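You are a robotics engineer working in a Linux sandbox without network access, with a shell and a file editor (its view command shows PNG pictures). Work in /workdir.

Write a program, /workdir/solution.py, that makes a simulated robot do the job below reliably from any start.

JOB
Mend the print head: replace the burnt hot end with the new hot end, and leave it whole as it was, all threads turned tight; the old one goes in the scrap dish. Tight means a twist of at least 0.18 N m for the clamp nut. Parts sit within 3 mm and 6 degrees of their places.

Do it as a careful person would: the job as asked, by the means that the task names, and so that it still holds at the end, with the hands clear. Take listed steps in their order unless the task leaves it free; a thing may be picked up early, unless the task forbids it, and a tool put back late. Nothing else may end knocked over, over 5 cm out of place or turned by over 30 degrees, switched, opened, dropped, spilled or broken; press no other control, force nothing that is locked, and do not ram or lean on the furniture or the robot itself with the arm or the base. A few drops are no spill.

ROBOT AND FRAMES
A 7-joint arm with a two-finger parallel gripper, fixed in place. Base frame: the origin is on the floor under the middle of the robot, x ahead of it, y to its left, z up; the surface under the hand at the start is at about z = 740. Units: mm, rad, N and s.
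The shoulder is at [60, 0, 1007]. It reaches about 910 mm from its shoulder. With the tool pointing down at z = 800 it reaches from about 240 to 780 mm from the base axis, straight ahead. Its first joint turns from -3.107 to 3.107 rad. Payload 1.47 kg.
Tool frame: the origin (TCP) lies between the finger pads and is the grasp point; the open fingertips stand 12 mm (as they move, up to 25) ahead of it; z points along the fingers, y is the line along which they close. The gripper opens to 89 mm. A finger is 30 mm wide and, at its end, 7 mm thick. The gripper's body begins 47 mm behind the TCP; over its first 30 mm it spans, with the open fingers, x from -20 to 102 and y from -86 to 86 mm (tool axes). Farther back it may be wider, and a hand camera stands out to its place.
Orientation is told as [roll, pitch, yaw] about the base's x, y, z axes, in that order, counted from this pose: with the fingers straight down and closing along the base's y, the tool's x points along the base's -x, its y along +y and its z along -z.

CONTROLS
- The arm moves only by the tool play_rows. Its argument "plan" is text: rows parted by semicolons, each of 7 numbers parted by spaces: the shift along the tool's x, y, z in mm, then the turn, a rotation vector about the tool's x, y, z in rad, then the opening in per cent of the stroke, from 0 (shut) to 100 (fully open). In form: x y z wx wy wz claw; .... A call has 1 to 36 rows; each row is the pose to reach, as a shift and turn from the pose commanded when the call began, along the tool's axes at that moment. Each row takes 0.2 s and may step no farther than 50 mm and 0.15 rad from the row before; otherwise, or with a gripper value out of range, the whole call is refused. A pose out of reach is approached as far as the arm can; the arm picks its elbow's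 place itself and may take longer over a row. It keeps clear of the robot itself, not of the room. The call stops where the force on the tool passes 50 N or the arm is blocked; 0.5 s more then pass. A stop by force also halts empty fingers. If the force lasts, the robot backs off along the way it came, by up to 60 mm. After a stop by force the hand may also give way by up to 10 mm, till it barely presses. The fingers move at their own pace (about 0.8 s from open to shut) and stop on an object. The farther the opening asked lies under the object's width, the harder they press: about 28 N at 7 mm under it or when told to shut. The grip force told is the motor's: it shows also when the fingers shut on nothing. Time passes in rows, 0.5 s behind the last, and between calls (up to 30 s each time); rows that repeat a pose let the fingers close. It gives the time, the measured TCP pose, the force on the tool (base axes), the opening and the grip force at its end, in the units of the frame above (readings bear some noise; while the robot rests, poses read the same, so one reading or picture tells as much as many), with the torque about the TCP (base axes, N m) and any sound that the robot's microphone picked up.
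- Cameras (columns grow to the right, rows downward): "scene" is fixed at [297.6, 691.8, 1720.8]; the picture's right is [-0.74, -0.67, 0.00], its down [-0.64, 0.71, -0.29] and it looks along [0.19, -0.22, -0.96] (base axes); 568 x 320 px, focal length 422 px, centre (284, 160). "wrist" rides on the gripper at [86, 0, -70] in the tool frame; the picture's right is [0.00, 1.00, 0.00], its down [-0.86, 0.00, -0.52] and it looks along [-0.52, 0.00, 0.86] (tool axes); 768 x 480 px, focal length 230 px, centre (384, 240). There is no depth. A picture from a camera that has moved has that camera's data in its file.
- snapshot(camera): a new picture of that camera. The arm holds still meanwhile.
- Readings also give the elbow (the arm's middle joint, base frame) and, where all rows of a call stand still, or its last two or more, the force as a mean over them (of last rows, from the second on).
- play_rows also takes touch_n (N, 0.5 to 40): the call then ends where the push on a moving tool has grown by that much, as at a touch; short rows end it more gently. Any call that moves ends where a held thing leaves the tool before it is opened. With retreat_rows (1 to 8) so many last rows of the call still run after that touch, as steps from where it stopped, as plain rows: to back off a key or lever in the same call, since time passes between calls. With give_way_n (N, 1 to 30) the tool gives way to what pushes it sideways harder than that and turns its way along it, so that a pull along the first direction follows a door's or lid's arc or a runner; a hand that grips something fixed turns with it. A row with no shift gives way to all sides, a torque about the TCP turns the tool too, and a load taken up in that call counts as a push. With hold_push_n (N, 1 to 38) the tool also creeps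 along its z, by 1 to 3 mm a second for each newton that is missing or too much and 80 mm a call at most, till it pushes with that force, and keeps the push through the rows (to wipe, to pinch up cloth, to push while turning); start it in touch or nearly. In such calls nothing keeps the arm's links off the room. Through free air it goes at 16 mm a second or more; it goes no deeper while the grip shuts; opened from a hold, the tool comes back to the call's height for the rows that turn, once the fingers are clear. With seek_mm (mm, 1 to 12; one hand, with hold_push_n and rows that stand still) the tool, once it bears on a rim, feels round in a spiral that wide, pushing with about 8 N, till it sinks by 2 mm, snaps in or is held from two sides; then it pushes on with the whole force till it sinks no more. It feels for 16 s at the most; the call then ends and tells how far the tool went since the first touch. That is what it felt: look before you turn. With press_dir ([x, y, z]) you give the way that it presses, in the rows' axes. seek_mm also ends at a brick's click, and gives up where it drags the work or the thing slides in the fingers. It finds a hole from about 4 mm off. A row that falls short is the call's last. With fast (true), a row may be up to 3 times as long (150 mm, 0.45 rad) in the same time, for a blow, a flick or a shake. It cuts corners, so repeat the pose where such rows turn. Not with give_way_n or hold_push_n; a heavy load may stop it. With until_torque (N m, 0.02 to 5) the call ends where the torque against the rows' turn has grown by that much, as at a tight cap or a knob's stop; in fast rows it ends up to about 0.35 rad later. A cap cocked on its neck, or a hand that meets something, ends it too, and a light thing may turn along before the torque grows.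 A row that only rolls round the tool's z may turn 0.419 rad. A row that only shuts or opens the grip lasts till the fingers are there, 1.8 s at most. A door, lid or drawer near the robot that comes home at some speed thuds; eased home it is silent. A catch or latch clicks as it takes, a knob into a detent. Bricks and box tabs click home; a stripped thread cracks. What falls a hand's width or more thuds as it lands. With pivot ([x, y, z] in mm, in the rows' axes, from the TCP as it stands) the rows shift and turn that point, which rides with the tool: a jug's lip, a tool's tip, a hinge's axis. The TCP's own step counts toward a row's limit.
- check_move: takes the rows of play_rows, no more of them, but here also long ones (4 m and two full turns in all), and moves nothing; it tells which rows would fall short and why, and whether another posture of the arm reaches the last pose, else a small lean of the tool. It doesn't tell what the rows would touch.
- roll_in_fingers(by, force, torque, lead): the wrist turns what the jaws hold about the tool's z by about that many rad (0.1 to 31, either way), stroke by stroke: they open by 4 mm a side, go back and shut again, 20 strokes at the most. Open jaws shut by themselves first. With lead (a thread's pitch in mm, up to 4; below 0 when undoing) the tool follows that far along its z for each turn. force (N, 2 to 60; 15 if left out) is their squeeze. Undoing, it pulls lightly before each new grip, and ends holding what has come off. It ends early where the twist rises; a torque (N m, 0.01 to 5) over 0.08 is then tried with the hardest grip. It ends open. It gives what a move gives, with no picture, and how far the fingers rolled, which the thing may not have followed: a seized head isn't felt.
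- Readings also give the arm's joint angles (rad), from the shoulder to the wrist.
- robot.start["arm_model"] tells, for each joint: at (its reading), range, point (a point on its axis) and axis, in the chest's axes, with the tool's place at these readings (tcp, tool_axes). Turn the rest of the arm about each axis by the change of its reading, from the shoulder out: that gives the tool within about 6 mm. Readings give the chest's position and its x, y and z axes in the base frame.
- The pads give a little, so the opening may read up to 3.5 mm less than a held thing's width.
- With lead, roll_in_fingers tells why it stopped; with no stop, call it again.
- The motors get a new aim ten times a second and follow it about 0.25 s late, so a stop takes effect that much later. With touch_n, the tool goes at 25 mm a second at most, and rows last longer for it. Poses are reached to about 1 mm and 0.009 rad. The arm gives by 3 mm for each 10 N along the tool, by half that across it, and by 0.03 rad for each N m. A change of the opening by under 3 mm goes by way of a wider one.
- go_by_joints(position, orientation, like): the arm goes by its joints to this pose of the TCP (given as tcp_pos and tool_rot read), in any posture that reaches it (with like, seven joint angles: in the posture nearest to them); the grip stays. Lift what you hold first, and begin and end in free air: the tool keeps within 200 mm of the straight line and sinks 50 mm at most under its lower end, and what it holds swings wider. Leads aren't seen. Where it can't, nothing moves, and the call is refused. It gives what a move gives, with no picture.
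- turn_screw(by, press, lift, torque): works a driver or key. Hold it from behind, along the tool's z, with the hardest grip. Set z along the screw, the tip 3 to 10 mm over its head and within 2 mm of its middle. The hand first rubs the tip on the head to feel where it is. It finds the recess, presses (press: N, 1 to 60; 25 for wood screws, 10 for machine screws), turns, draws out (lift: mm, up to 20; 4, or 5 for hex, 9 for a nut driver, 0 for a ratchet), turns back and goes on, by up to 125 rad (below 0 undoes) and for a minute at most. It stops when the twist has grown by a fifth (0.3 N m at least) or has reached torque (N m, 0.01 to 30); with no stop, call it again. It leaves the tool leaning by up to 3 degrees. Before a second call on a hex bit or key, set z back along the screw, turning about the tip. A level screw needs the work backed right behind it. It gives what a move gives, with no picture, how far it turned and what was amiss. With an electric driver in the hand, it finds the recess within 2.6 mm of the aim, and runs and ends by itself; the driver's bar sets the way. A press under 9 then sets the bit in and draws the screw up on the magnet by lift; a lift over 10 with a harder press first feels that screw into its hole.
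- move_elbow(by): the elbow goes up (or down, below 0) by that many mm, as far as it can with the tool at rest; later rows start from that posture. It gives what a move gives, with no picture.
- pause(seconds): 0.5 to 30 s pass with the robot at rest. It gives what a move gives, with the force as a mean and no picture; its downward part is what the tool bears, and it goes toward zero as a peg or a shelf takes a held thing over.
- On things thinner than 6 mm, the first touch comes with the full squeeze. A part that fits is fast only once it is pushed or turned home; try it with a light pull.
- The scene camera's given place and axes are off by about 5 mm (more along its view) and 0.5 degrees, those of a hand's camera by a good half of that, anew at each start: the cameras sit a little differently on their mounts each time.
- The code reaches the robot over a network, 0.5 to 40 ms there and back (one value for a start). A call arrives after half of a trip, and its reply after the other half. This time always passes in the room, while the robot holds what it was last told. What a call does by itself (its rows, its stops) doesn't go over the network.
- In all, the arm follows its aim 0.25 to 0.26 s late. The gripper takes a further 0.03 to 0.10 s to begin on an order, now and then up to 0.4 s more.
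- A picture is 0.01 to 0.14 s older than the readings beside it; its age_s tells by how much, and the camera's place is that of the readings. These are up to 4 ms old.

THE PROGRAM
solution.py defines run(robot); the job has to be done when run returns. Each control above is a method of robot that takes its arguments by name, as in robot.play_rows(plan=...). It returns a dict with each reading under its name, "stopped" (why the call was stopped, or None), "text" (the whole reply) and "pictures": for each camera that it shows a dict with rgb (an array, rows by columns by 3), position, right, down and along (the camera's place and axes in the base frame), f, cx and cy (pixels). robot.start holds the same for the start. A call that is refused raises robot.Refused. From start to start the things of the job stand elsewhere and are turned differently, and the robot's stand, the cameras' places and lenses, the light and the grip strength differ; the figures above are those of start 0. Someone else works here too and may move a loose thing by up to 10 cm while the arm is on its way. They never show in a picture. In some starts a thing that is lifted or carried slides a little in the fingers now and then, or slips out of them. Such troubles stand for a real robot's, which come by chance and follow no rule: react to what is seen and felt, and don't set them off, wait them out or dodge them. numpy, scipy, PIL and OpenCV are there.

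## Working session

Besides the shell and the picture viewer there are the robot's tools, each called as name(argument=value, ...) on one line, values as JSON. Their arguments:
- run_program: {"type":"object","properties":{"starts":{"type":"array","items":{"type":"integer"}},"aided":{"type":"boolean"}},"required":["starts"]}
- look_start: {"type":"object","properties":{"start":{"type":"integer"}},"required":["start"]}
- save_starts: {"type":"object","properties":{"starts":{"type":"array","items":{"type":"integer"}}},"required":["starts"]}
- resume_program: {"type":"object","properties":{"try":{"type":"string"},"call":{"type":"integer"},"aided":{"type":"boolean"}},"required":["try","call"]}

Start 0 reads:
t: 0.0
tcp_pos: [66.7, 488.8, 1064.0]
tool_rot: [0.0, 0.0, 0.0]
contact_force: [-0.7, -0.6, 0.6]
ft_torque: [0.01, 0.01, 0.04]
opening: 88.8
grasp_force: 0.1
joint angles: [1.555, 0.033, 0.002, 1.724, 0.0, 1.384, -1.585]
elbow: [60.4, 65.0, 1296.5]
chest position: [-0.0, -0.0, 1006.9]
chest axes: [[1.0, 0.0002, 0.0], [-0.0002, 1.0, 0.0], [0.0, 0.0, 1.0]]
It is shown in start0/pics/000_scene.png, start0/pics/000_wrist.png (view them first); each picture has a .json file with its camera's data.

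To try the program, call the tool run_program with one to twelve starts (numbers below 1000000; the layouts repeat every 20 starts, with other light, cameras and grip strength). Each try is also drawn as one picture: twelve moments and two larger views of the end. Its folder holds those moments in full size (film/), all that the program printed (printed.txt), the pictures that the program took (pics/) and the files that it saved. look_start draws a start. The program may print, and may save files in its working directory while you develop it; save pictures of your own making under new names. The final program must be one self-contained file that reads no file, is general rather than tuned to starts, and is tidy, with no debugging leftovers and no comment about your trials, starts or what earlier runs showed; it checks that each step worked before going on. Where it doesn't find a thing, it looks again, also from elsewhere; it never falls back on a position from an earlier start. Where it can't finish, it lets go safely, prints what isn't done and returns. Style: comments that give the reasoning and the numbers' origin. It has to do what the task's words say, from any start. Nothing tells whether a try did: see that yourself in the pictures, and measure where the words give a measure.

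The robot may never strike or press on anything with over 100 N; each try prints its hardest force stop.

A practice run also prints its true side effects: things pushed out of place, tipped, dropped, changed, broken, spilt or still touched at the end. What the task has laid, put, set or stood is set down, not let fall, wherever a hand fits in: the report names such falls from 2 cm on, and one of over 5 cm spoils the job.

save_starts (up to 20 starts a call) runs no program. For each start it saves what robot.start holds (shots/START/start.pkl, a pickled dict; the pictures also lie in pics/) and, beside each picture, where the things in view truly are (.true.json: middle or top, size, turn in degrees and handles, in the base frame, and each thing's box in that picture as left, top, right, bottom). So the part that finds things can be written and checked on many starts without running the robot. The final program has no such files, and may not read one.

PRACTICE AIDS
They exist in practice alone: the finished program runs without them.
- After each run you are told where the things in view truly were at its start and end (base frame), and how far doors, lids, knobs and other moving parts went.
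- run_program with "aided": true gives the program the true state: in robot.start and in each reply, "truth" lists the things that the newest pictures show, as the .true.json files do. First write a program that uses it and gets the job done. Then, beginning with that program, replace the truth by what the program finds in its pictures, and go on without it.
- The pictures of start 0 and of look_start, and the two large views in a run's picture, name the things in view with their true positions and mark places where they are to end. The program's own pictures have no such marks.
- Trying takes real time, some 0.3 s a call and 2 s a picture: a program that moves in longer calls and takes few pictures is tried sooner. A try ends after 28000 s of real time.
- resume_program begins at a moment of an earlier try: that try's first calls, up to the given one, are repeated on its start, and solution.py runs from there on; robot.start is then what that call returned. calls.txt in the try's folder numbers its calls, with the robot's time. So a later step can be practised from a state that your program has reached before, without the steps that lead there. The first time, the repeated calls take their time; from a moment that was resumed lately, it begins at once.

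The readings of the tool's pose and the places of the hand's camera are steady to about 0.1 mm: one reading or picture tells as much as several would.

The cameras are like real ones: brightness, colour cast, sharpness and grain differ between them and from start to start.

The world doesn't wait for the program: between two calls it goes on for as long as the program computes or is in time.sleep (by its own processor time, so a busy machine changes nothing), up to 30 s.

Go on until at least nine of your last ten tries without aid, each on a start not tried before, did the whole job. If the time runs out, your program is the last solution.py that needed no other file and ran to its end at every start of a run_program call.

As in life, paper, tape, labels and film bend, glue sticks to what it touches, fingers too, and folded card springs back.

```bash
cd /workdir; ls -laR . | head -50; cat start0/pics/*.json; nproc; free -g; python3 -V; pip list 2>/dev/null
```

```text
.:
total 16
drwxr-xr-x  4 agent agent 4096 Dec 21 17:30 .
drwxr-xr-x 22 root  root  4096 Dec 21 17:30 ..
drwxr-xr-x  2 agent agent 4096 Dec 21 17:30 pics
drwxr-xr-x  3 agent agent 4096 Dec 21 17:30 start0

./pics:
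total 8
drwxr-xr-x 2 agent agent 4096 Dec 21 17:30 .
drwxr-xr-x 4 agent agent 4096 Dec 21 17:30 ..

./start0:
total 12
drwxr-xr-x 3 agent agent 4096 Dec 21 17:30 .
drwxr-xr-x 4 agent agent 4096 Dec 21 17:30 ..
drwxr-xr-x 2 agent agent 4096 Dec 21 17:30 pics

./start0/pics:
total 676
drwxr-xr-x 2 agent agent   4096 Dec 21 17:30 .
drwxr-xr-x 3 agent agent   4096 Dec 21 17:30 ..
-rw-r--r-- 1 agent agent    197 Jan  1  1970 000_scene.json
-rw-r--r-- 1 agent agent 242501 Jan  1  1970 000_scene.png
-rw-r--r-- 1 agent agent    191 Jan  1  1970 000_wrist.json
-rw-r--r-- 1 agent agent 428670 Jan  1  1970 000_wrist.png
{"position": [297.6, 691.8, 1720.8], "right": [-0.7445, -0.6676, 0.0], "down": [-0.6387, 0.7122, -0.2912], "along": [0.1944, -0.2168, -0.9567], "f": 421.7, "cx": 284.0, "cy": 160.0, "age_s": 0.112}{"position": [-19.1, 488.8, 1134.3], "right": [-0.0001, 1.0, 0.0002], "down": [0.8567, -0.0, 0.5159], "along": [0.5159, 0.0002, -0.8567], "f": 230.4, "cx": 384.0, "cy": 240.0, "age_s": 0.121}2
               total        used        free      shared  buff/cache   available
Mem:               3           0           3           0           0           3
Swap:              0           0           0
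Python 3.13.15
```

View /workdir/start0/pics/000_scene.png

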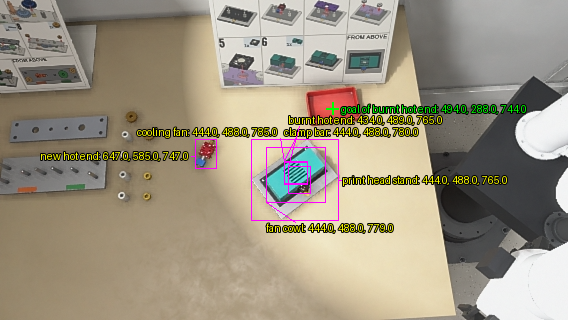

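View /workdir/start0/pics/000_wrist.png

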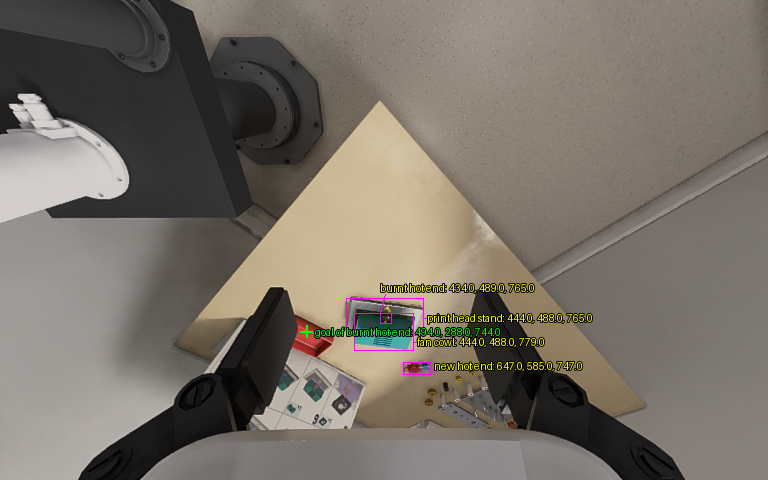

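save_starts(starts=[0,1,2,3,4,5,6,7,8,9,10,11,12,13,14,15,16,17,18,19])

```text
shots/0: start.pkl, pics/000_scene.true.json, pics/000_wrist.true.json
shots/1: start.pkl, pics/000_scene.true.json, pics/000_wrist.true.json
shots/2: start.pkl, pics/000_scene.true.json, pics/000_wrist.true.json
shots/3: start.pkl, pics/000_scene.true.json, pics/000_wrist.true.json
shots/4: start.pkl, pics/000_scene.true.json, pics/000_wrist.true.json
shots/5: start.pkl, pics/000_scene.true.json, pics/000_wrist.true.json
shots/6: start.pkl, pics/000_scene.true.json, pics/000_wrist.true.json
shots/7: start.pkl, pics/000_scene.true.json, pics/000_wrist.true.json
shots/8: start.pkl, pics/000_scene.true.json, pics/000_wrist.true.json
shots/9: start.pkl, pics/000_scene.true.json, pics/000_wrist.true.json
shots/10: start.pkl, pics/000_scene.true.json, pics/000_wrist.true.json
shots/11: start.pkl, pics/000_scene.true.json, pics/000_wrist.true.json
shots/12: start.pkl, pics/000_scene.true.json, pics/000_wrist.true.json
shots/13: start.pkl, pics/000_scene.true.json, pics/000_wrist.true.json
shots/14: start.pkl, pics/000_scene.true.json, pics/000_wrist.true.json
shots/15: start.pkl, pics/000_scene.true.json, pics/000_wrist.true.json
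shots/16: start.pkl, pics/000_scene.true.json, pics/000_wrist.true.json
shots/17: start.pkl, pics/000_scene.true.json, pics/000_wrist.true.json
shots/18: start.pkl, pics/000_scene.true.json, pics/000_wrist.true.json
shots/19: start.pkl, pics/000_scene.true.json, pics/000_wrist.true.json
```

look_start(start=1)

```text
t: 0.0
tcp_pos: [527.6, -10.9, 1039.7]
tool_rot: [0.0, 0.0, 0.0]
contact_force: [0.2, 0.3, 0.1]
ft_torque: [0.03, 0.02, -0.02]
opening: 88.7
grasp_force: 0.0
joint angles: [1.658, -0.581, -1.346, 1.843, -0.567, 1.463, -2.719]
elbow: [122.1, -148.0, 1255.5]
chest position: [0.0, -0.1, 1006.9]
chest axes: [[1.0, -0.0002, 0.0], [0.0002, 1.0, 0.0], [0.0, 0.0, 1.0]]
pictures: runs/002_start1/pics/000_scene.png, runs/002_start1/pics/000_wrist.png
```

```bash
cd /workdir; cat shots/0/pics/000_scene.true.json; echo; cat shots/0/pics/000_wrist.true.json; echo; python3 -c "
import pickle
s=pickle.load(open('shots/0/start.pkl','rb'))
for k,v in s.items():
    if k=='pictures':
        for c,p in v.items(): print(c,{a:(b if a!='rgb' else b.shape) for a,b in p.items()})
    else: print(k,v)
"; ls -R shots/0 runs; python3 -c "import cv2,scipy,numpy;print(cv2.__version__,scipy.__version__,numpy.__version__)"
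```

```text
{"time_s": 0.0, "things": [{"name": "print head stand", "centre": [444.0, 488.0, 765.0], "size": [170.0, 120.0, 51.0], "yaw": -101.0, "tilt": 0, "foot_top_z": [740.0, 791.0], "box": [251, 139, 338, 220]}, {"name": "new hot end", "centre": [647.0, 585.0, 747.0], "size": [30.0, 79.0, 14.0], "yaw": -164.0, "tilt": 0, "foot_top_z": [740.0, 754.0], "box": [195, 139, 216, 168]}, {"name": "clamp bar", "centre": [444.0, 488.0, 780.0], "size": [116.0, 46.0, 16.0], "yaw": -101.0, "tilt": 0, "foot_top_z": [772.0, 788.0], "box": [284, 161, 307, 184]}, {"name": "cooling fan", "centre": [444.0, 488.0, 785.0], "size": [40.0, 40.0, 10.0], "yaw": -101.0, "tilt": 0, "foot_top_z": [780.0, 790.0], "box": [284, 162, 307, 183]}, {"name": "fan cowl", "centre": [444.0, 488.0, 779.0], "size": [127.0, 56.0, 42.0], "yaw": -101.0, "tilt": 0, "foot_top_z": [758.0, 800.0], "box": [266, 147, 325, 202]}, {"name": "burnt hot end", "centre": [434.0, 489.0, 765.0], "size": [30.0, 79.0, 14.0], "yaw": -101.0, "tilt": 0, "foot_top_z": [758.0, 772.0], "box": [288, 166, 310, 193]}, {"name": "dish", "top": [494.0, 288.0, 744.0], "size": [119.0, 79.0], "yaw": -131.0}]}
{"time_s": 0.0, "things": [{"name": "print head stand", "centre": [444.0, 488.0, 765.0], "size": [170.0, 120.0, 51.0], "yaw": -101.0, "tilt": 0, "foot_top_z": [740.0, 791.0], "box": [346, 298, 423, 335]}, {"name": "new hot end", "centre": [647.0, 585.0, 747.0], "size": [30.0, 79.0, 14.0], "yaw": -164.0, "tilt": 0, "foot_top_z": [740.0, 754.0], "box": [403, 362, 430, 374]}, {"name": "clamp bar", "centre": [444.0, 488.0, 780.0], "size": [116.0, 46.0, 16.0], "yaw": -101.0, "tilt": 0, "foot_top_z": [772.0, 788.0]}, {"name": "cooling fan", "centre": [444.0, 488.0, 785.0], "size": [40.0, 40.0, 10.0], "yaw": -101.0, "tilt": 0, "foot_top_z":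 [780.0, 790.0]}, {"name": "fan cowl", "centre": [444.0, 488.0, 779.0], "size": [127.0, 56.0, 42.0], "yaw": -101.0, "tilt": 0, "foot_top_z": [758.0, 800.0], "box": [354, 313, 413, 350]}, {"name": "burnt hot end", "centre": [434.0, 489.0, 765.0], "size": [30.0, 79.0, 14.0], "yaw": -101.0, "tilt": 0, "foot_top_z": [758.0, 772.0], "box": [380, 313, 391, 323]}, {"name": "dish", "top": [494.0, 288.0, 744.0], "size": [119.0, 79.0], "yaw": -131.0}]}
stopped None
text t: 0.0
tcp_pos: [66.7, 488.8, 1064.0]
tool_rot: [0.0, 0.0, 0.0]
contact_force: [-0.7, -0.6, 0.6]
ft_torque: [0.01, 0.01, 0.04]
opening: 88.8
grasp_force: 0.1
joint angles: [1.555, 0.033, 0.002, 1.724, 0.0, 1.384, -1.585]
elbow: [60.4, 65.0, 1296.5]
chest position: [-0.0, -0.0, 1006.9]
chest axes: [[1.0, 0.0002, 0.0], [-0.0002, 1.0, 0.0], [0.0, 0.0, 1.0]]
t 0.0
tcp_pos [66.7, 488.8, 1064.0]
tool_rot [0.0, 0.0, 0.0]
contact_force [-0.7, -0.6, 0.6]
ft_torque [0.01, 0.01, 0.04]
opening 88.8
grasp_force 0.1
joint angles [1.555, 0.033, 0.002, 1.724, 0.0, 1.384, -1.585]
elbow [60.4, 65.0, 1296.5]
chest position [-0.0, -0.0, 1006.9]
chest axes [[1.0, 0.0002, 0.0], [-0.0002, 1.0, 0.0], [0.0, 0.0, 1.0]]
scene {'position': array([ 297.6,  691.8, 1720.8]), 'right': array([-0.7445, -0.6676,  0.    ]), 'down': array([-0.6387,  0.7122, -0.2912]), 'along': array([ 0.1944, -0.2168, -0.9567]), 'f': 421.7, 'cx': 284.0, 'cy': 160.0, 'age_s': 0.112, 'rgb': (320, 568, 3)}
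wrist {'position': array([ -19.1,  488.8, 1134.3]), 'right': array([-1.e-04,  1.e+00,  2.e-04]), 'down': array([ 0.8567, -0.    ,  0.5159]), 'along': array([ 5.159e-01,  2.000e-04, -8.567e-01]), 'f': 230.4, 'cx': 384.0, 'cy': 240.0, 'age_s': 0.121, 'rgb': (480, 768, 3)}
arm_model {'at': [1.55422, 0.03264, 0.00227, 1.72439, -0.00017, 1.3844, -1.58511], 'range': [[-3.05433, 3.05433], [-2.02458, 2.05949], [-3.05433, 3.05433], [-0.05236, 3.15905], [-3.05433, 3.05433], [-1.65806, 3.10669], [-3.05433, 3.05433]], 'point': [[60.0, 0.0, 0.0], [60.0, 0.0, 0.0], [60.2, 9.6, 292.8], [60.9, 62.0, 291.1], [65.9, 412.9, 303.8], [65.9, 412.9, 303.8], [67.0, 488.9, 206.8]], 'axis': [[0.0, 0.0, 1.0], [-0.9999, 0.0165, 0.0], [0.0005, 0.0327, 0.9995], [-0.9999, 0.0142, 0.0001], [0.0139, 0.9826, -0.1852], [-0.9999, 0.0142, -0.0001], [0.0001, 0.0, -1.0]], 'slides': [False, False, False, False, False, False, False], 'tcp': [67.0, 488.9, 57.0], 'tool_axes': [[-1.0, -0.0002, -0.0001], [-0.0002, 1.0, 0.0], [0.0001, 0.0, -1.0]]}
runs:
002_start1

runs/002_start1:
pics

runs/002_start1/pics:
000_scene.json
000_scene.png
000_wrist.json
000_wrist.png

shots/0:
pics
start.pkl

shots/0/pics:
000_scene.json
000_scene.png
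000_scene.true.json
000_wrist.json
000_wrist.png
000_wrist.true.json
4.12.0 1.16.1 2.3.5
```

View /workdir/runs/002_start1/pics/000_scene.png

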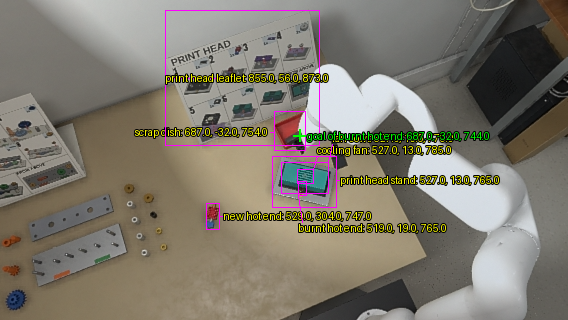

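View /workdir/runs/002_start1/pics/000_wrist.png

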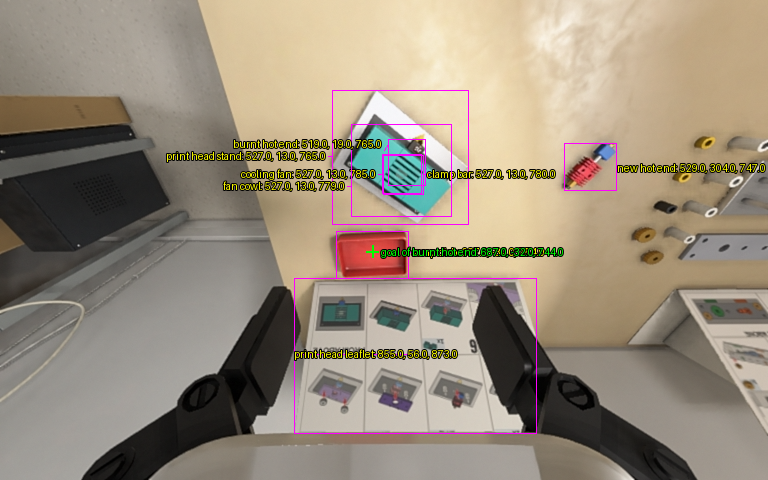

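```bash
cd /workdir; cat > tl.py <<'E'
import json,pickle,sys
for i in range(20):
    s=pickle.load(open(f'shots/{i}/start.pkl','rb'))
    print('==',i,s['tcp_pos'],s['tool_rot'],s['joint angles'],'open',s['opening'],'chest',s['chest position'], 'f',s['scene']['f'],s['wrist']['f'],s['scene']['rgb'].shape,s['wrist']['rgb'].shape, s['scene']['position'])
    d={}
    for c in ('scene','wrist'):
        for t in json.load(open(f'shots/{i}/pics/000_{c}.true.json'))['things']:
            d.setdefault(t['name'],[t,''])[1]+=c[0]
    for n,(t,w) in d.items():
        if n in('cooling fan','clamp bar','fan cowl'):continue
        print('   ',n,w,t.get('centre',t.get('top')),t['size'],t.get('yaw'),t.get('tilt'))
E
python3 tl.py
python3 - <<'E'
import pickle,numpy as np,cv2
for c,sc,nc in(('scene',1,3),('wrist',0.6,4)):
    ims=[pickle.load(open(f'/workdir/shots/{i}/start.pkl','rb'))[c]['rgb'][...,::-1] for i in range(20)]
    ims=[cv2.resize(m,None,fx=sc,fy=sc,interpolation=cv2.INTER_AREA) for m in ims]
    for i,m in enumerate(ims): cv2.putText(m,str(i),(5,20),0,0.7,(0,0,255),2)
    while len(ims)%nc: ims.append(ims[0]*0)
    cv2.imwrite(f'/tmp/all_{c}.png',np.vstack([np.hstack(ims[i:i+nc]) for i in range(0,len(ims),nc)]))
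E
```

```text
Traceback (most recent call last):
  File "/workdir/tl.py", line 4, in <module>
    print('==',i,s['tcp_pos'],s['tool_rot'],s['joint angles'],'open',s['opening'],'chest',s['chest position'], 'f',s['scene']['f'],s['wrist']['f'],s['scene']['rgb'].shape,s['wrist']['rgb'].shape, s['scene']['position'])
                                                                                                                   ~^^^^^^^^^
KeyError: 'scene'
Traceback (most recent call last):
  File "<stdin>", line 3, in <module>
KeyError: 'scene'
```

View /tmp/all_scene.png

```text
The path /tmp/all_scene.png does not exist. Please provide a valid path.
```

View /tmp/all_wrist.png

```text
The path /tmp/all_wrist.png does not exist. Please provide a valid path.
```

```bash
cd /workdir; sed -i "s/s\['scene'\]/s['pictures']['scene']/g; s/s\['wrist'\]/s['pictures']['wrist']/g" tl.py
python3 tl.py
python3 - <<'E'
import pickle,numpy as np,cv2
for c,sc,nc in(('scene',0.8,4),('wrist',0.6,4)):
    ims=[pickle.load(open(f'/workdir/shots/{i}/start.pkl','rb'))['pictures'][c]['rgb'][...,::-1] for i in range(20)]
    ims=[cv2.resize(m,None,fx=sc,fy=sc,interpolation=cv2.INTER_AREA) for m in ims]
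    for i,m in enumerate(ims): cv2.putText(m,str(i),(5,20),0,0.7,(0,0,255),2)
    while len(ims)%nc: ims.append(ims[0]*0)
    cv2.imwrite(f'/tmp/all_{c}.png',np.vstack([np.hstack(ims[i:i+nc]) for i in range(0,len(ims),nc)]))
E
```

```text
== 0 [66.7, 488.8, 1064.0] [0.0, 0.0, 0.0] [1.555, 0.033, 0.002, 1.724, 0.0, 1.384, -1.585] open 88.8 chest [-0.0, -0.0, 1006.9] f 421.7 230.4 (320, 568, 3) (480, 768, 3) [ 297.6  691.8 1720.8]
    print head stand sw [444.0, 488.0, 765.0] [170.0, 120.0, 51.0] -101.0 0
    new hot end sw [647.0, 585.0, 747.0] [30.0, 79.0, 14.0] -164.0 0
    burnt hot end sw [434.0, 489.0, 765.0] [30.0, 79.0, 14.0] -101.0 0
    dish sw [494.0, 288.0, 744.0] [119.0, 79.0] -131.0 None
== 1 [527.6, -10.9, 1039.7] [0.0, 0.0, 0.0] [1.658, -0.581, -1.346, 1.843, -0.567, 1.463, -2.719] open 88.7 chest [0.0, -0.1, 1006.9] f 439.6 230.4 (320, 568, 3) (480, 768, 3) [ 183.2  230.9 2015. ]
    print head stand sw [527.0, 13.0, 765.0] [170.0, 120.0, 51.0] -126.0 0
    new hot end sw [529.0, 304.0, 747.0] [30.0, 79.0, 14.0] -122.0 0
    burnt hot end sw [519.0, 19.0, 765.0] [30.0, 79.0, 14.0] -126.0 0
    dish sw [687.0, -32.0, 744.0] [119.0, 79.0] -87.0 None
    scrap dish sw [687.0, -32.0, 754.0] [125.0, 85.0, 28.0] -87.0 0
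    print head leaflet sw [855.0, 56.0, 873.0] [420.0, 193.0, 265.0] -89.0 0
== 2 [456.2, 64.6, 1049.3] [0.0, 0.0, 0.0] [1.525, -0.668, -1.021, 2.042, -0.559, 1.503, -2.482] open 88.8 chest [-0.1, -0.1, 1007.0] f 439.6 230.4 (320, 568, 3) (480, 768, 3) [ 441.6   47.  1704.9]
    print head stand sw [602.0, -74.0, 765.0] [170.0, 120.0, 51.0] -99.0 0
    new hot end sw [536.0, 239.0, 747.0] [30.0, 79.0, 14.0] 75.0 0
    burnt hot end sw [593.0, -72.0, 765.0] [30.0, 79.0, 14.0] -99.0 0
    dish sw [791.0, -44.0, 744.0] [119.0, 79.0] -88.0 None
== 3 [476.8, -235.2, 1048.1] [0.0, 0.0, 0.0] [-0.496, -0.003, -0.017, 1.812, 0.0, 1.333, 2.628] open 88.5 chest [-0.1, -0.0, 1007.0] f 439.6 230.4 (320, 568, 3) (480, 768, 3) [ 285.7   97.1 1621.7]
    print head stand sw [636.0, 58.0, 765.0] [170.0, 120.0, 51.0] -98.0 0
    new hot end sw [464.0, -37.0, 747.0] [30.0, 79.0, 14.0] -103.0 0
    burnt hot end sw [626.0, 59.0, 765.0] [30.0, 79.0, 14.0] -98.0 0
    dish sw [570.0, -187.0, 744.0] [119.0, 79.0] -102.0 None
    scrap dish sw [570.0, -187.0, 754.0] [125.0, 85.0, 28.0] -102.0 0
== 4 [393.2, 125.4, 1063.0] [0.0, 0.0, 0.0] [1.267, -0.579, -0.682, 2.155, -0.354, 1.464, -2.431] open 88.7 chest [-0.2, 0.2, 1007.1] f 421.9 230.4 (320, 568, 3) (480, 768, 3) [ 291.3  584.9 1655.3]
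    print head stand sw [463.0, 393.0, 765.0] [170.0, 120.0, 51.0] -56.0 0
    new hot end sw [507.0, 563.0, 747.0] [30.0, 79.0, 14.0] 129.0 0
    burnt hot end sw [455.0, 387.0, 765.0] [30.0, 79.0, 14.0] -56.0 0
    dish sw [651.0, 273.0, 744.0] [119.0, 79.0] -70.0 None
    scrap dish sw [651.0, 273.0, 754.0] [125.0, 85.0, 28.0] -70.0 0
== 5 [367.4, 135.0, 1008.2] [0.0, 0.0, 0.0] [1.091, -0.581, -0.55, 2.367, -0.302, 1.297, -2.44] open 88.7 chest [-0.0, 0.0, 1007.1] f 412.0 230.4 (320, 568, 3) (480, 768, 3) [ 442.4  160.7 1669.3]
    print head stand sw [720.0, 237.0, 765.0] [170.0, 120.0, 51.0] -86.0 0
    new hot end sw [625.0, 385.0, 747.0] [30.0, 79.0, 14.0] -169.0 0
    burnt hot end sw [710.0, 237.0, 765.0] [30.0, 79.0, 14.0] -86.0 0
    dish sw [641.0, 9.0, 744.0] [119.0, 79.0] -74.0 None
    scrap dish sw [641.0, 9.0, 754.0] [125.0, 85.0, 28.0] -74.0 0
== 6 [486.4, -187.8, 1036.0] [0.0, 0.0, 0.0] [-0.445, -0.045, 0.03, 1.894, 0.002, 1.293, 2.726] open 88.7 chest [0.1, 0.0, 1007.1] f 287.9 230.4 (320, 568, 3) (480, 768, 3) [ 502.3   85.1 1706.5]
    print head stand sw [573.0, 46.0, 765.0] [170.0, 120.0, 51.0] -65.0 0
    new hot end sw [726.0, 319.0, 747.0] [30.0, 79.0, 14.0] 171.0 0
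    burnt hot end sw [564.0, 42.0, 765.0] [30.0, 79.0, 14.0] -65.0 0
    dish sw [747.0, -16.0, 744.0] [119.0, 79.0] -103.0 None
    scrap dish sw [747.0, -16.0, 754.0] [125.0, 85.0, 28.0] -103.0 0
== 7 [402.3, 228.9, 1079.6] [0.0, 0.0, 0.0] [0.906, -0.237, -0.274, 1.957, -0.065, 1.414, -2.494] open 88.7 chest [0.0, 0.2, 1006.9] f 439.6 230.4 (320, 568, 3) (480, 768, 3) [ 395.6   46.2 1692.2]
    print head stand sw [492.0, 137.0, 765.0] [170.0, 120.0, 51.0] -72.0 0
    new hot end sw [678.0, 94.0, 747.0] [30.0, 79.0, 14.0] -160.0 0
    burnt hot end sw [483.0, 134.0, 765.0] [30.0, 79.0, 14.0] -72.0 0
    dish sw [578.0, -90.0, 744.0] [119.0, 79.0] -64.0 None
    short spacer ssww [495.0, 410.0, 745.0] [16.0, 16.0, 11.0] -90.0 0
    pillar ssswww [495.0, 460.0, 757.0] [16.0, 16.0, 34.0] -90.0 0
    long spacer sw [595.0, 410.0, 751.0] [16.0, 16.0, 22.0] -90.0 0
== 8 [455.3, 203.6, 1044.7] [0.0, 0.0, 0.0] [0.625, -0.119, -0.14, 1.946, -0.017, 1.312, -2.651] open 88.7 chest [0.0, -0.2, 1006.9] f 439.6 230.4 (320, 568, 3) (480, 768, 3) [ 333.6  840.1 1581.4]
    print head stand sw [701.0, 105.0, 765.0] [170.0, 120.0, 51.0] -126.0 0
    new hot end sw [527.0, 67.0, 747.0] [30.0, 79.0, 14.0] 137.0 0
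    burnt hot end sw [694.0, 111.0, 765.0] [30.0, 79.0, 14.0] -126.0 0
    dish sw [732.0, -104.0, 744.0] [119.0, 79.0] -103.0 None
    short spacer ssww [545.0, 410.0, 745.0] [16.0, 16.0, 11.0] -90.0 0
    pillar ssswww [545.0, 460.0, 757.0] [16.0, 16.0, 34.0] -90.0 0
    long spacer sw [645.0, 410.0, 751.0] [16.0, 16.0, 22.0] -90.0 0
    thumb nut sw [700.0, 410.0, 747.0] [28.0, 28.0, 14.0] -90.0 0
== 9 [458.8, 273.1, 1003.1] [0.0, 0.0, 0.0] [0.508, 0.024, 0.093, 1.908, -0.002, 1.21, -2.539] open 89.0 chest [0.1, 0.1, 1006.8] f 413.3 230.4 (320, 568, 3) (480, 768, 3) [ 324.3    2.2 1670.3]
    print head stand sw [540.0, 53.0, 765.0] [170.0, 120.0, 51.0] -65.0 0
    new hot end sw [564.0, 229.0, 747.0] [30.0, 79.0, 14.0] -155.0 0
    burnt hot end sw [532.0, 49.0, 765.0] [30.0, 79.0, 14.0] -65.0 0
    dish sw [605.0, -136.0, 744.0] [119.0, 79.0] -92.0 None
    short spacer ssww [495.0, 410.0, 745.0] [16.0, 16.0, 11.0] -90.0 0
    pillar sssswwww [495.0, 460.0, 757.0] [16.0, 16.0, 34.0] -90.0 0
    long spacer sw [595.0, 410.0, 751.0] [16.0, 16.0, 22.0] -90.0 0
    thumb nut ssww [650.0, 410.0, 747.0] [28.0, 28.0, 14.0] -90.0 0
== 10 [375.5, 266.9, 1081.7] [0.0, 0.0, 0.0] [0.735, -0.222, -0.03, 1.946, -0.007, 1.417, -2.433] open 89.0 chest [0.1, 0.0, 1007.0] f 439.6 230.4 (320, 568, 3) (480, 768, 3) [ 381.8  -20.9 1689.7]
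    print head stand sw [570.0, 192.0, 765.0] [170.0, 120.0, 51.0] -73.0 0
    new hot end sw [768.0, 405.0, 747.0] [30.0, 79.0, 14.0] -34.0 0
    burnt hot end sw [561.0, 189.0, 765.0] [30.0, 79.0, 14.0] -73.0 0
    dish sw [724.0, 49.0, 744.0] [119.0, 79.0] -93.0 None
    short spacer sw [545.0, 510.0, 745.0] [16.0, 16.0, 11.0] -90.0 0
== 11 [467.9, -217.2, 1052.7] [0.0, 0.0, 0.0] [-0.485, -0.059, -0.003, 1.862, 0.0, 1.339, 2.653] open 88.7 chest [-0.1, 0.0, 1007.0] f 300.1 230.4 (320, 568, 3) (480, 768, 3) [ 353.1   66.5 1712.1]
    print head stand sw [475.0, 117.0, 765.0] [170.0, 120.0, 51.0] -80.0 0
    new hot end sw [622.0, 103.0, 747.0] [30.0, 79.0, 14.0] -86.0 0
    burnt hot end sw [465.0, 115.0, 765.0] [30.0, 79.0, 14.0] -80.0 0
    dish sw [685.0, -12.0, 744.0] [119.0, 79.0] -75.0 None
    scrap dish sw [685.0, -12.0, 754.0] [125.0, 85.0, 28.0] -75.0 0
== 12 [459.2, -60.0, 1062.3] [0.0, 0.0, 0.0] [-1.669, -0.81, 1.04, 1.981, 0.675, 1.63, 2.386] open 89.1 chest [0.0, 0.0, 1006.9] f 406.6 230.4 (320, 568, 3) (480, 768, 3) [ 175.8  541.1 1546.1]
    print head stand sw [535.0, 82.0, 765.0] [170.0, 120.0, 51.0] -87.0 0
    new hot end sw [525.0, 384.0, 747.0] [30.0, 79.0, 14.0] -84.0 0
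    burnt hot end sw [526.0, 81.0, 765.0] [30.0, 79.0, 14.0] -87.0 0
    dish sw [690.0, 41.0, 744.0] [119.0, 79.0] -95.0 None
    scrap dish sw [690.0, 41.0, 754.0] [125.0, 85.0, 28.0] -95.0 0
== 13 [419.6, 175.0, 998.1] [0.0, 0.0, 0.0] [1.26, -0.346, -0.717, 2.208, -0.241, 1.208, -2.482] open 88.6 chest [0.0, -0.0, 1007.0] f 390.4 230.4 (320, 568, 3) (480, 768, 3) [ 427.2  413.3 1685.4]
    print head stand sw [619.0, 239.0, 765.0] [170.0, 120.0, 51.0] -99.0 0
    new hot end sw [596.0, 408.0, 747.0] [30.0, 79.0, 14.0] 73.0 0
    burnt hot end sw [610.0, 241.0, 765.0] [30.0, 79.0, 14.0] -99.0 0
    dish sw [792.0, 119.0, 744.0] [119.0, 79.0] -76.0 None
== 14 [246.0, 302.6, 991.6] [0.0, 0.0, 0.0] [1.035, -0.405, -0.012, 2.365, -0.005, 1.182, -2.117] open 88.7 chest [0.1, 0.0, 1006.9] f 387.2 230.4 (320, 568, 3) (480, 768, 3) [ 391.1  355.1 1717.5]
    print head stand sw [611.0, 337.0, 765.0] [170.0, 120.0, 51.0] -143.0 0
    new hot end sw [671.0, 179.0, 747.0] [30.0, 79.0, 14.0] 92.0 0
    burnt hot end sw [605.0, 345.0, 765.0] [30.0, 79.0, 14.0] -143.0 0
    dish sw [648.0, 26.0, 744.0] [119.0, 79.0] -108.0 None
== 15 [423.3, -187.5, 1020.1] [0.0, 0.0, 0.0] [-0.686, -0.237, 0.19, 2.133, 0.047, 1.243, 2.625] open 88.7 chest [-0.0, -0.0, 1007.0] f 439.6 230.4 (320, 568, 3) (480, 768, 3) [ 152.7  106.1 2017.8]
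    print head stand sw [538.0, 91.0, 765.0] [170.0, 120.0, 51.0] -121.0 0
    new hot end sw [520.0, 260.0, 747.0] [30.0, 79.0, 14.0] -54.0 0
    burnt hot end sw [530.0, 96.0, 765.0] [30.0, 79.0, 14.0] -121.0 0
    dish sw [634.0, -190.0, 744.0] [119.0, 79.0] -110.0 None
    scrap dish sw [634.0, -190.0, 754.0] [125.0, 85.0, 28.0] -110.0 0
== 16 [438.9, 251.0, 1019.7] [0.0, 0.0, 0.0] [0.585, -0.079, 0.002, 1.977, 0.0, 1.243, -2.557] open 88.6 chest [-0.2, 0.0, 1007.2] f 358.4 230.4 (320, 568, 3) (480, 768, 3) [ 450.6   22.8 1703. ]
    print head stand sw [567.0, 86.0, 765.0] [170.0, 120.0, 51.0] -59.0 0
    new hot end sw [716.0, 314.0, 747.0] [30.0, 79.0, 14.0] -102.0 0
    burnt hot end sw [559.0, 81.0, 765.0] [30.0, 79.0, 14.0] -59.0 0
    dish sw [732.0, 62.0, 744.0] [119.0, 79.0] -102.0 None
    short spacer ssww [545.0, 510.0, 745.0] [16.0, 16.0, 11.0] -90.0 0
    pillar ssww [545.0, 560.0, 757.0] [16.0, 16.0, 34.0] -90.0 0
    long spacer sw [645.0, 510.0, 751.0] [16.0, 16.0, 22.0] -90.0 0
    scrap dish sw [732.0, 62.0, 754.0] [125.0, 85.0, 28.0] -102.0 0
== 17 [427.0, 3.9, 1006.6] [-0.002, -0.002, 0.0] [1.379, -0.89, -0.991, 2.238, -0.71, 1.515, -2.48] open 88.6 chest [0.1, -0.1, 1007.0] f 396.7 230.4 (320, 568, 3) (480, 768, 3) [ 385.9  204.6 1633.2]
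    print head stand sw [720.0, 162.0, 765.0] [170.0, 120.0, 51.0] -89.0 0
    new hot end sw [541.0, 201.0, 747.0] [30.0, 79.0, 14.0] -61.0 0
    burnt hot end sw [710.0, 162.0, 765.0] [30.0, 79.0, 14.0] -89.0 0
    dish sw [766.0, -72.0, 744.0] [119.0, 79.0] -56.0 None
    scrap dish sw [766.0, -72.0, 754.0] [125.0, 85.0, 28.0] -56.0 0
== 18 [417.2, 314.7, 1023.9] [0.0, 0.0, 0.0] [0.717, -0.009, 0.005, 1.887, 0.0, 1.264, -2.419] open 88.9 chest [-0.1, -0.1, 1006.9] f 435.2 230.4 (320, 568, 3) (480, 768, 3) [ 363.1  -57.6 1658.4]
    print head stand sw [662.0, 206.0, 765.0] [170.0, 120.0, 51.0] -109.0 0
    new hot end sw [483.0, 164.0, 747.0] [30.0, 79.0, 14.0] 154.0 0
    burnt hot end sw [653.0, 209.0, 765.0] [30.0, 79.0, 14.0] -109.0 0
    dish sw [676.0, -100.0, 744.0] [119.0, 79.0] -122.0 None
    short spacer ssww [495.0, 460.0, 745.0] [16.0, 16.0, 11.0] -90.0 0
    pillar sssswwww [495.0, 510.0, 757.0] [16.0, 16.0, 34.0] -90.0 0
    long spacer sw [595.0, 460.0, 751.0] [16.0, 16.0, 22.0] -90.0 0
    thumb nut ssww [650.0, 460.0, 747.0] [28.0, 28.0, 14.0] -90.0 0
== 19 [416.0, -202.9, 1027.5] [0.0, 0.0, 0.0] [-0.716, -0.236, 0.178, 2.11, 0.044, 1.264, 2.587] open 88.6 chest [-0.2, 0.0, 1007.1] f 407.3 230.4 (320, 568, 3) (480, 768, 3) [ 496.1  299.  1732.3]
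    print head stand sw [598.0, 96.0, 765.0] [170.0, 120.0, 51.0] -126.0 0
    new hot end sw [641.0, 398.0, 747.0] [30.0, 79.0, 14.0] 12.0 0
    burnt hot end sw [590.0, 102.0, 765.0] [30.0, 79.0, 14.0] -126.0 0
    dish sw [781.0, 119.0, 744.0] [119.0, 79.0] -64.0 None
```

View /tmp/all_scene.png

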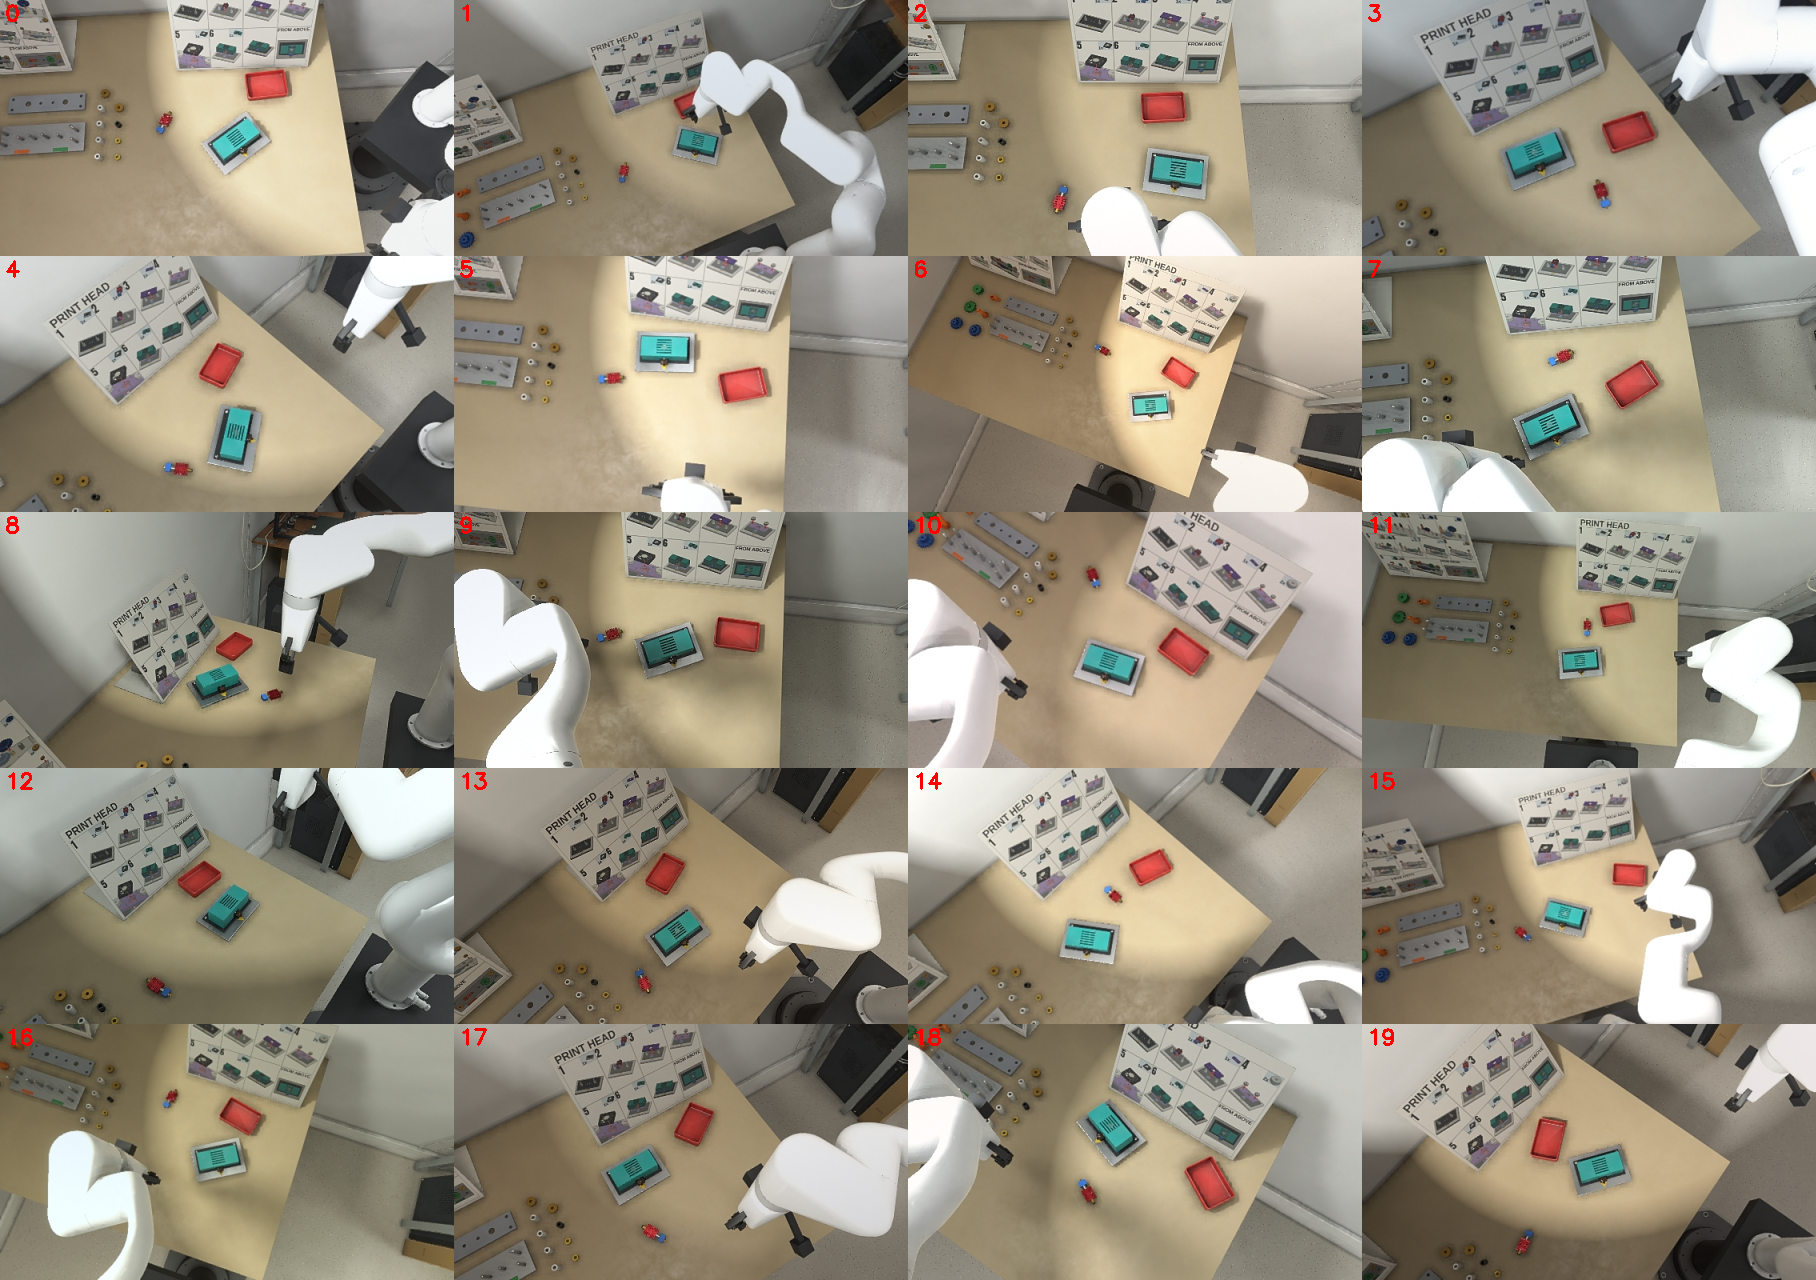

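View /tmp/all_wrist.png

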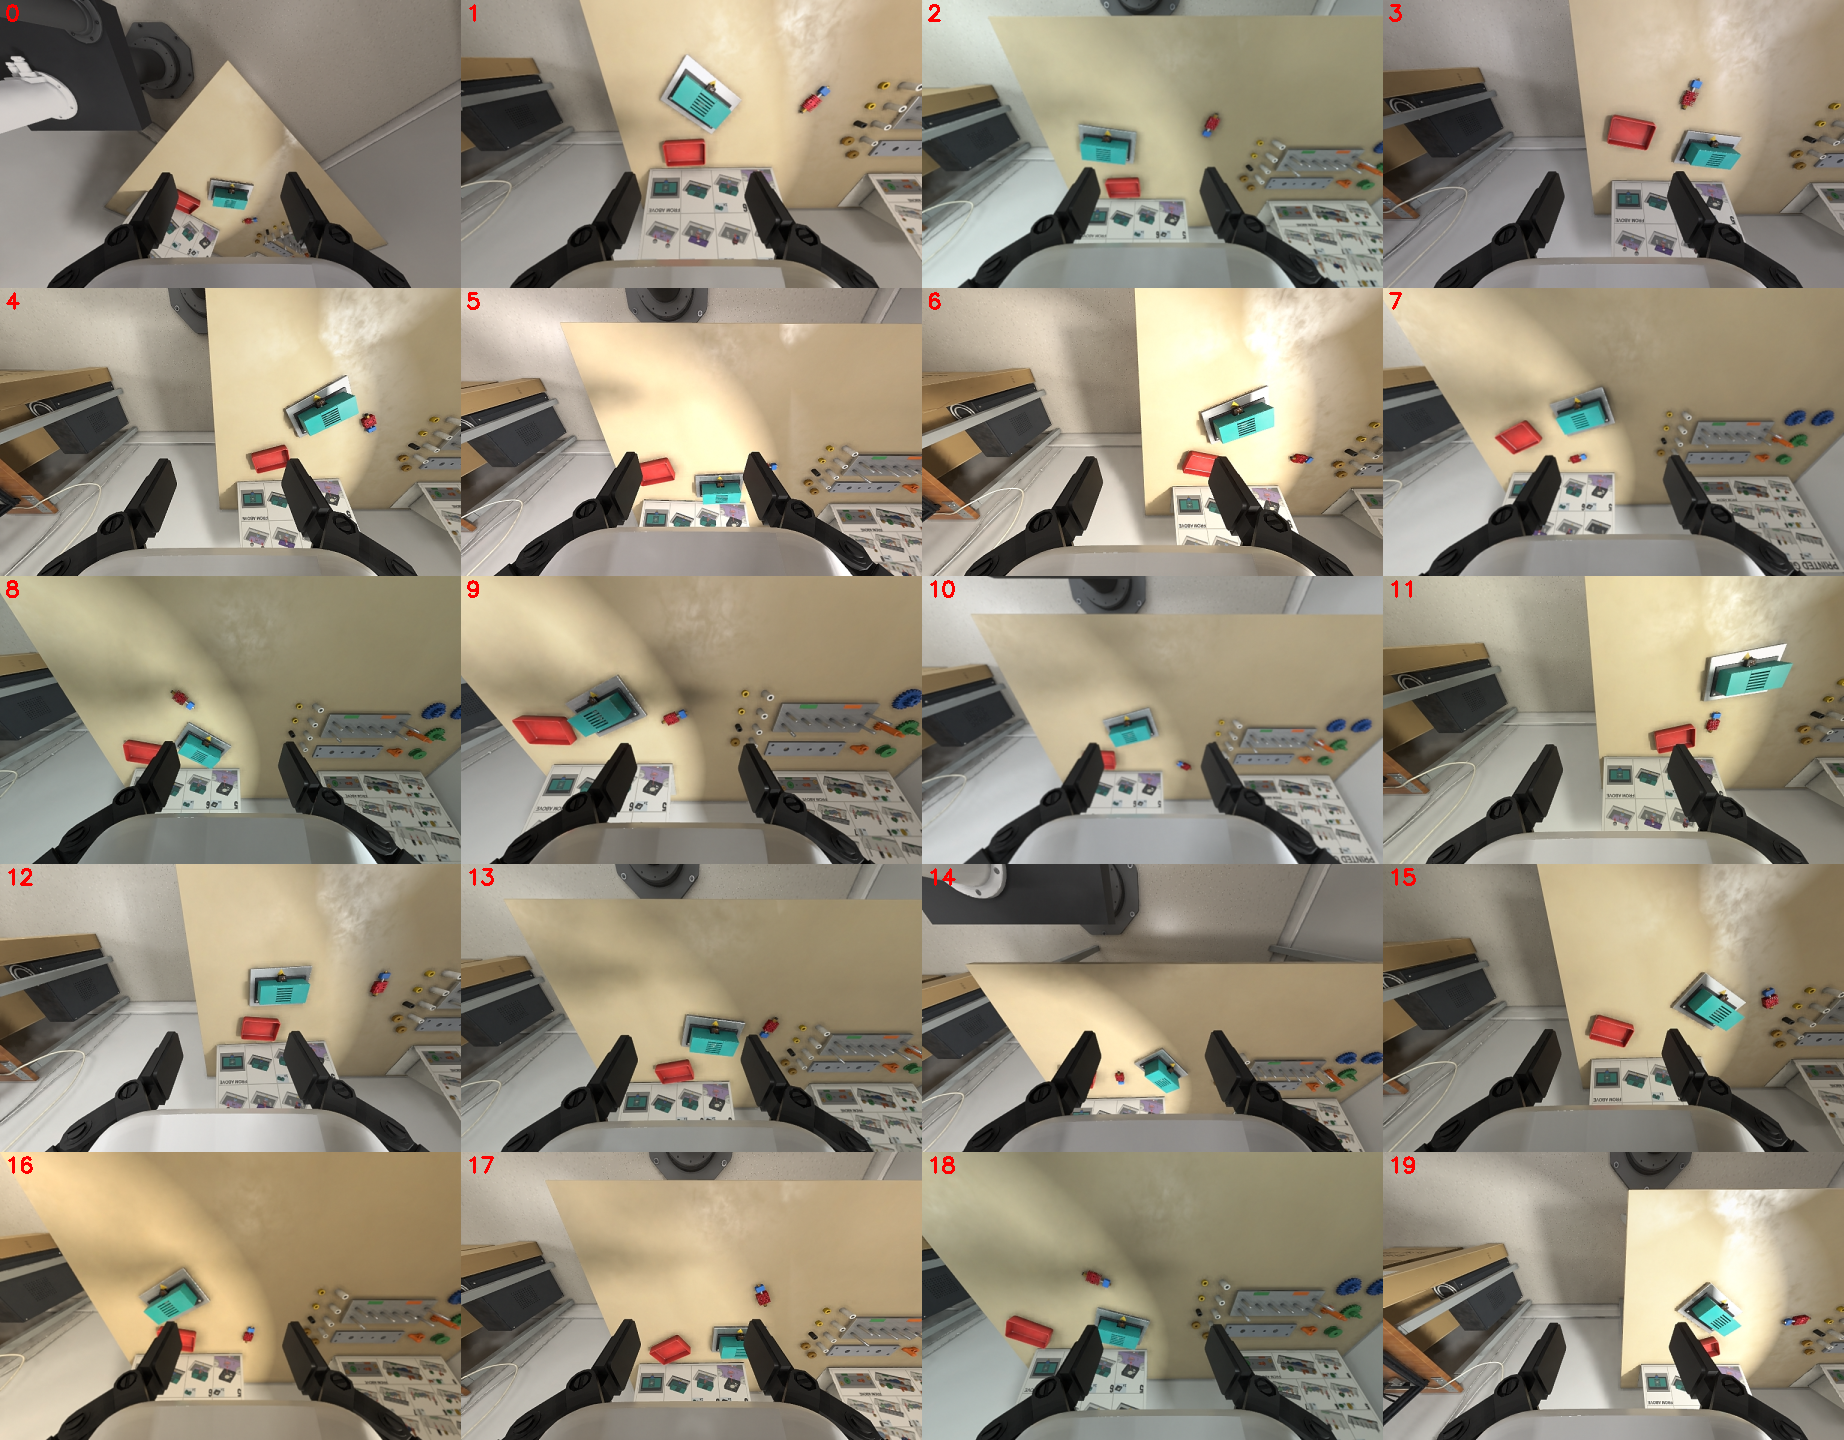

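```bash
mkdir -p /workdir/dev; cd /workdir; cat > dev/lib.py <<'E'
import numpy as np, cv2, math
from scipy.spatial.transform import Rotation as Rot
R0 = np.diag([-1.0, 1.0, -1.0])
def rot_of(rpy): return Rot.from_euler('xyz', rpy).as_matrix() @ R0
def rpy_of(R): return Rot.from_matrix(R @ R0).as_euler('xyz')
def down(yaw, pitch=0.0, roll=0.0): return rot_of([roll, pitch, yaw])
class Arm:
    def __init__(s, robot):
        s.r = robot; s.take(robot.start); s.claw = 100.0 if s.last['opening']>85 else 0.0
    def take(s, rep):
        s.last = rep
        if 'tcp_pos' in rep:
            s.p = np.array(rep['tcp_pos'], float); s.R = rot_of(rep['tool_rot'])
        return rep
    def rows(s, p, R, claw, step=45, astep=0.14):
        d = s.R.T @ (np.array(p, float) - s.p); w = Rot.from_matrix(s.R.T @ R).as_rotvec()
        n = max(1, math.ceil(np.linalg.norm(d)/step), math.ceil(np.linalg.norm(w)/astep))
        return [list(d*k/n)+list(w*k/n)+[claw] for k in range(1, n+1)]
    def play(s, rows, **kw):
        plan = '; '.join(' '.join(f'{v:.4f}' for v in r) for r in rows)
        s.claw = rows[-1][6]
        return s.take(s.r.play_rows(plan=plan, **kw))
    def move(s, p, R=None, claw=None, step=45, astep=0.14, hold=0, **kw):
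        R = s.R if R is None else R; claw = s.claw if claw is None else claw
        while True:
            rows = s.rows(p, R, claw, step, astep)
            if len(rows)+hold <= 36: return s.play(rows+[rows[-1]]*hold, **kw)
            rep = s.play(rows[:30], **kw)
            if rep['stopped']: return rep
    def grip(s, claw, n=1):
        return s.play([[0]*6+[claw]]*n)
    def snap(s, cam='wrist'):
        return s.r.snapshot(camera=cam)
    def log(s, tag=''):
        l = s.last
        print(tag, 't', l.get('t'), 'p', l.get('tcp_pos'), 'rot', l.get('tool_rot'), 'F', l.get('contact_force'), 'T', l.get('ft_torque'), 'open', l.get('opening'), 'gf', l.get('grasp_force'), 'stop', l.get('stopped'), 'q', l.get('joint angles'))
def truth(rep, name):
    for t in rep.get('truth', []):
        if t['name'] == name: return t
E
cat > dev/e1.py <<'E'
def run(robot):
    a = Arm(robot)
    print(robot.start['truth'])
    print([m for m in dir(robot) if not m.startswith('_')])
    st = truth(robot.start, 'print head stand'); c = np.array(st['centre']); yaw = math.radians(st['yaw']+90)
    # leaflet
    for y in (-50, 60, 170):
        for z,x in ((930,740),(850,690)):
            rep=a.move([x, y, z], down(0, -0.45)); a.log('leaf')
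            if y==-50 and z==930: print(rep['text'], rep.keys(), rep['pictures'].keys())
            a.snap()
    a.move([c[0], c[1], 950], down(yaw))
    for z in (900, 850, 820):
        a.move([c[0], c[1], z], down(yaw)); a.log('head'); a.snap()
    a.move([c[0], c[1], 900], down(yaw))
    h = truth(robot.start, 'new hot end')['centre']
    a.move([h[0], h[1], 900], down(0))
    rep=a.move([h[0]+10, h[1], 790], down(0)); a.log('he'); print(a.snap()['truth'])
E
cat dev/lib.py dev/e1.py > solution.py
```

```text
(no output)
```

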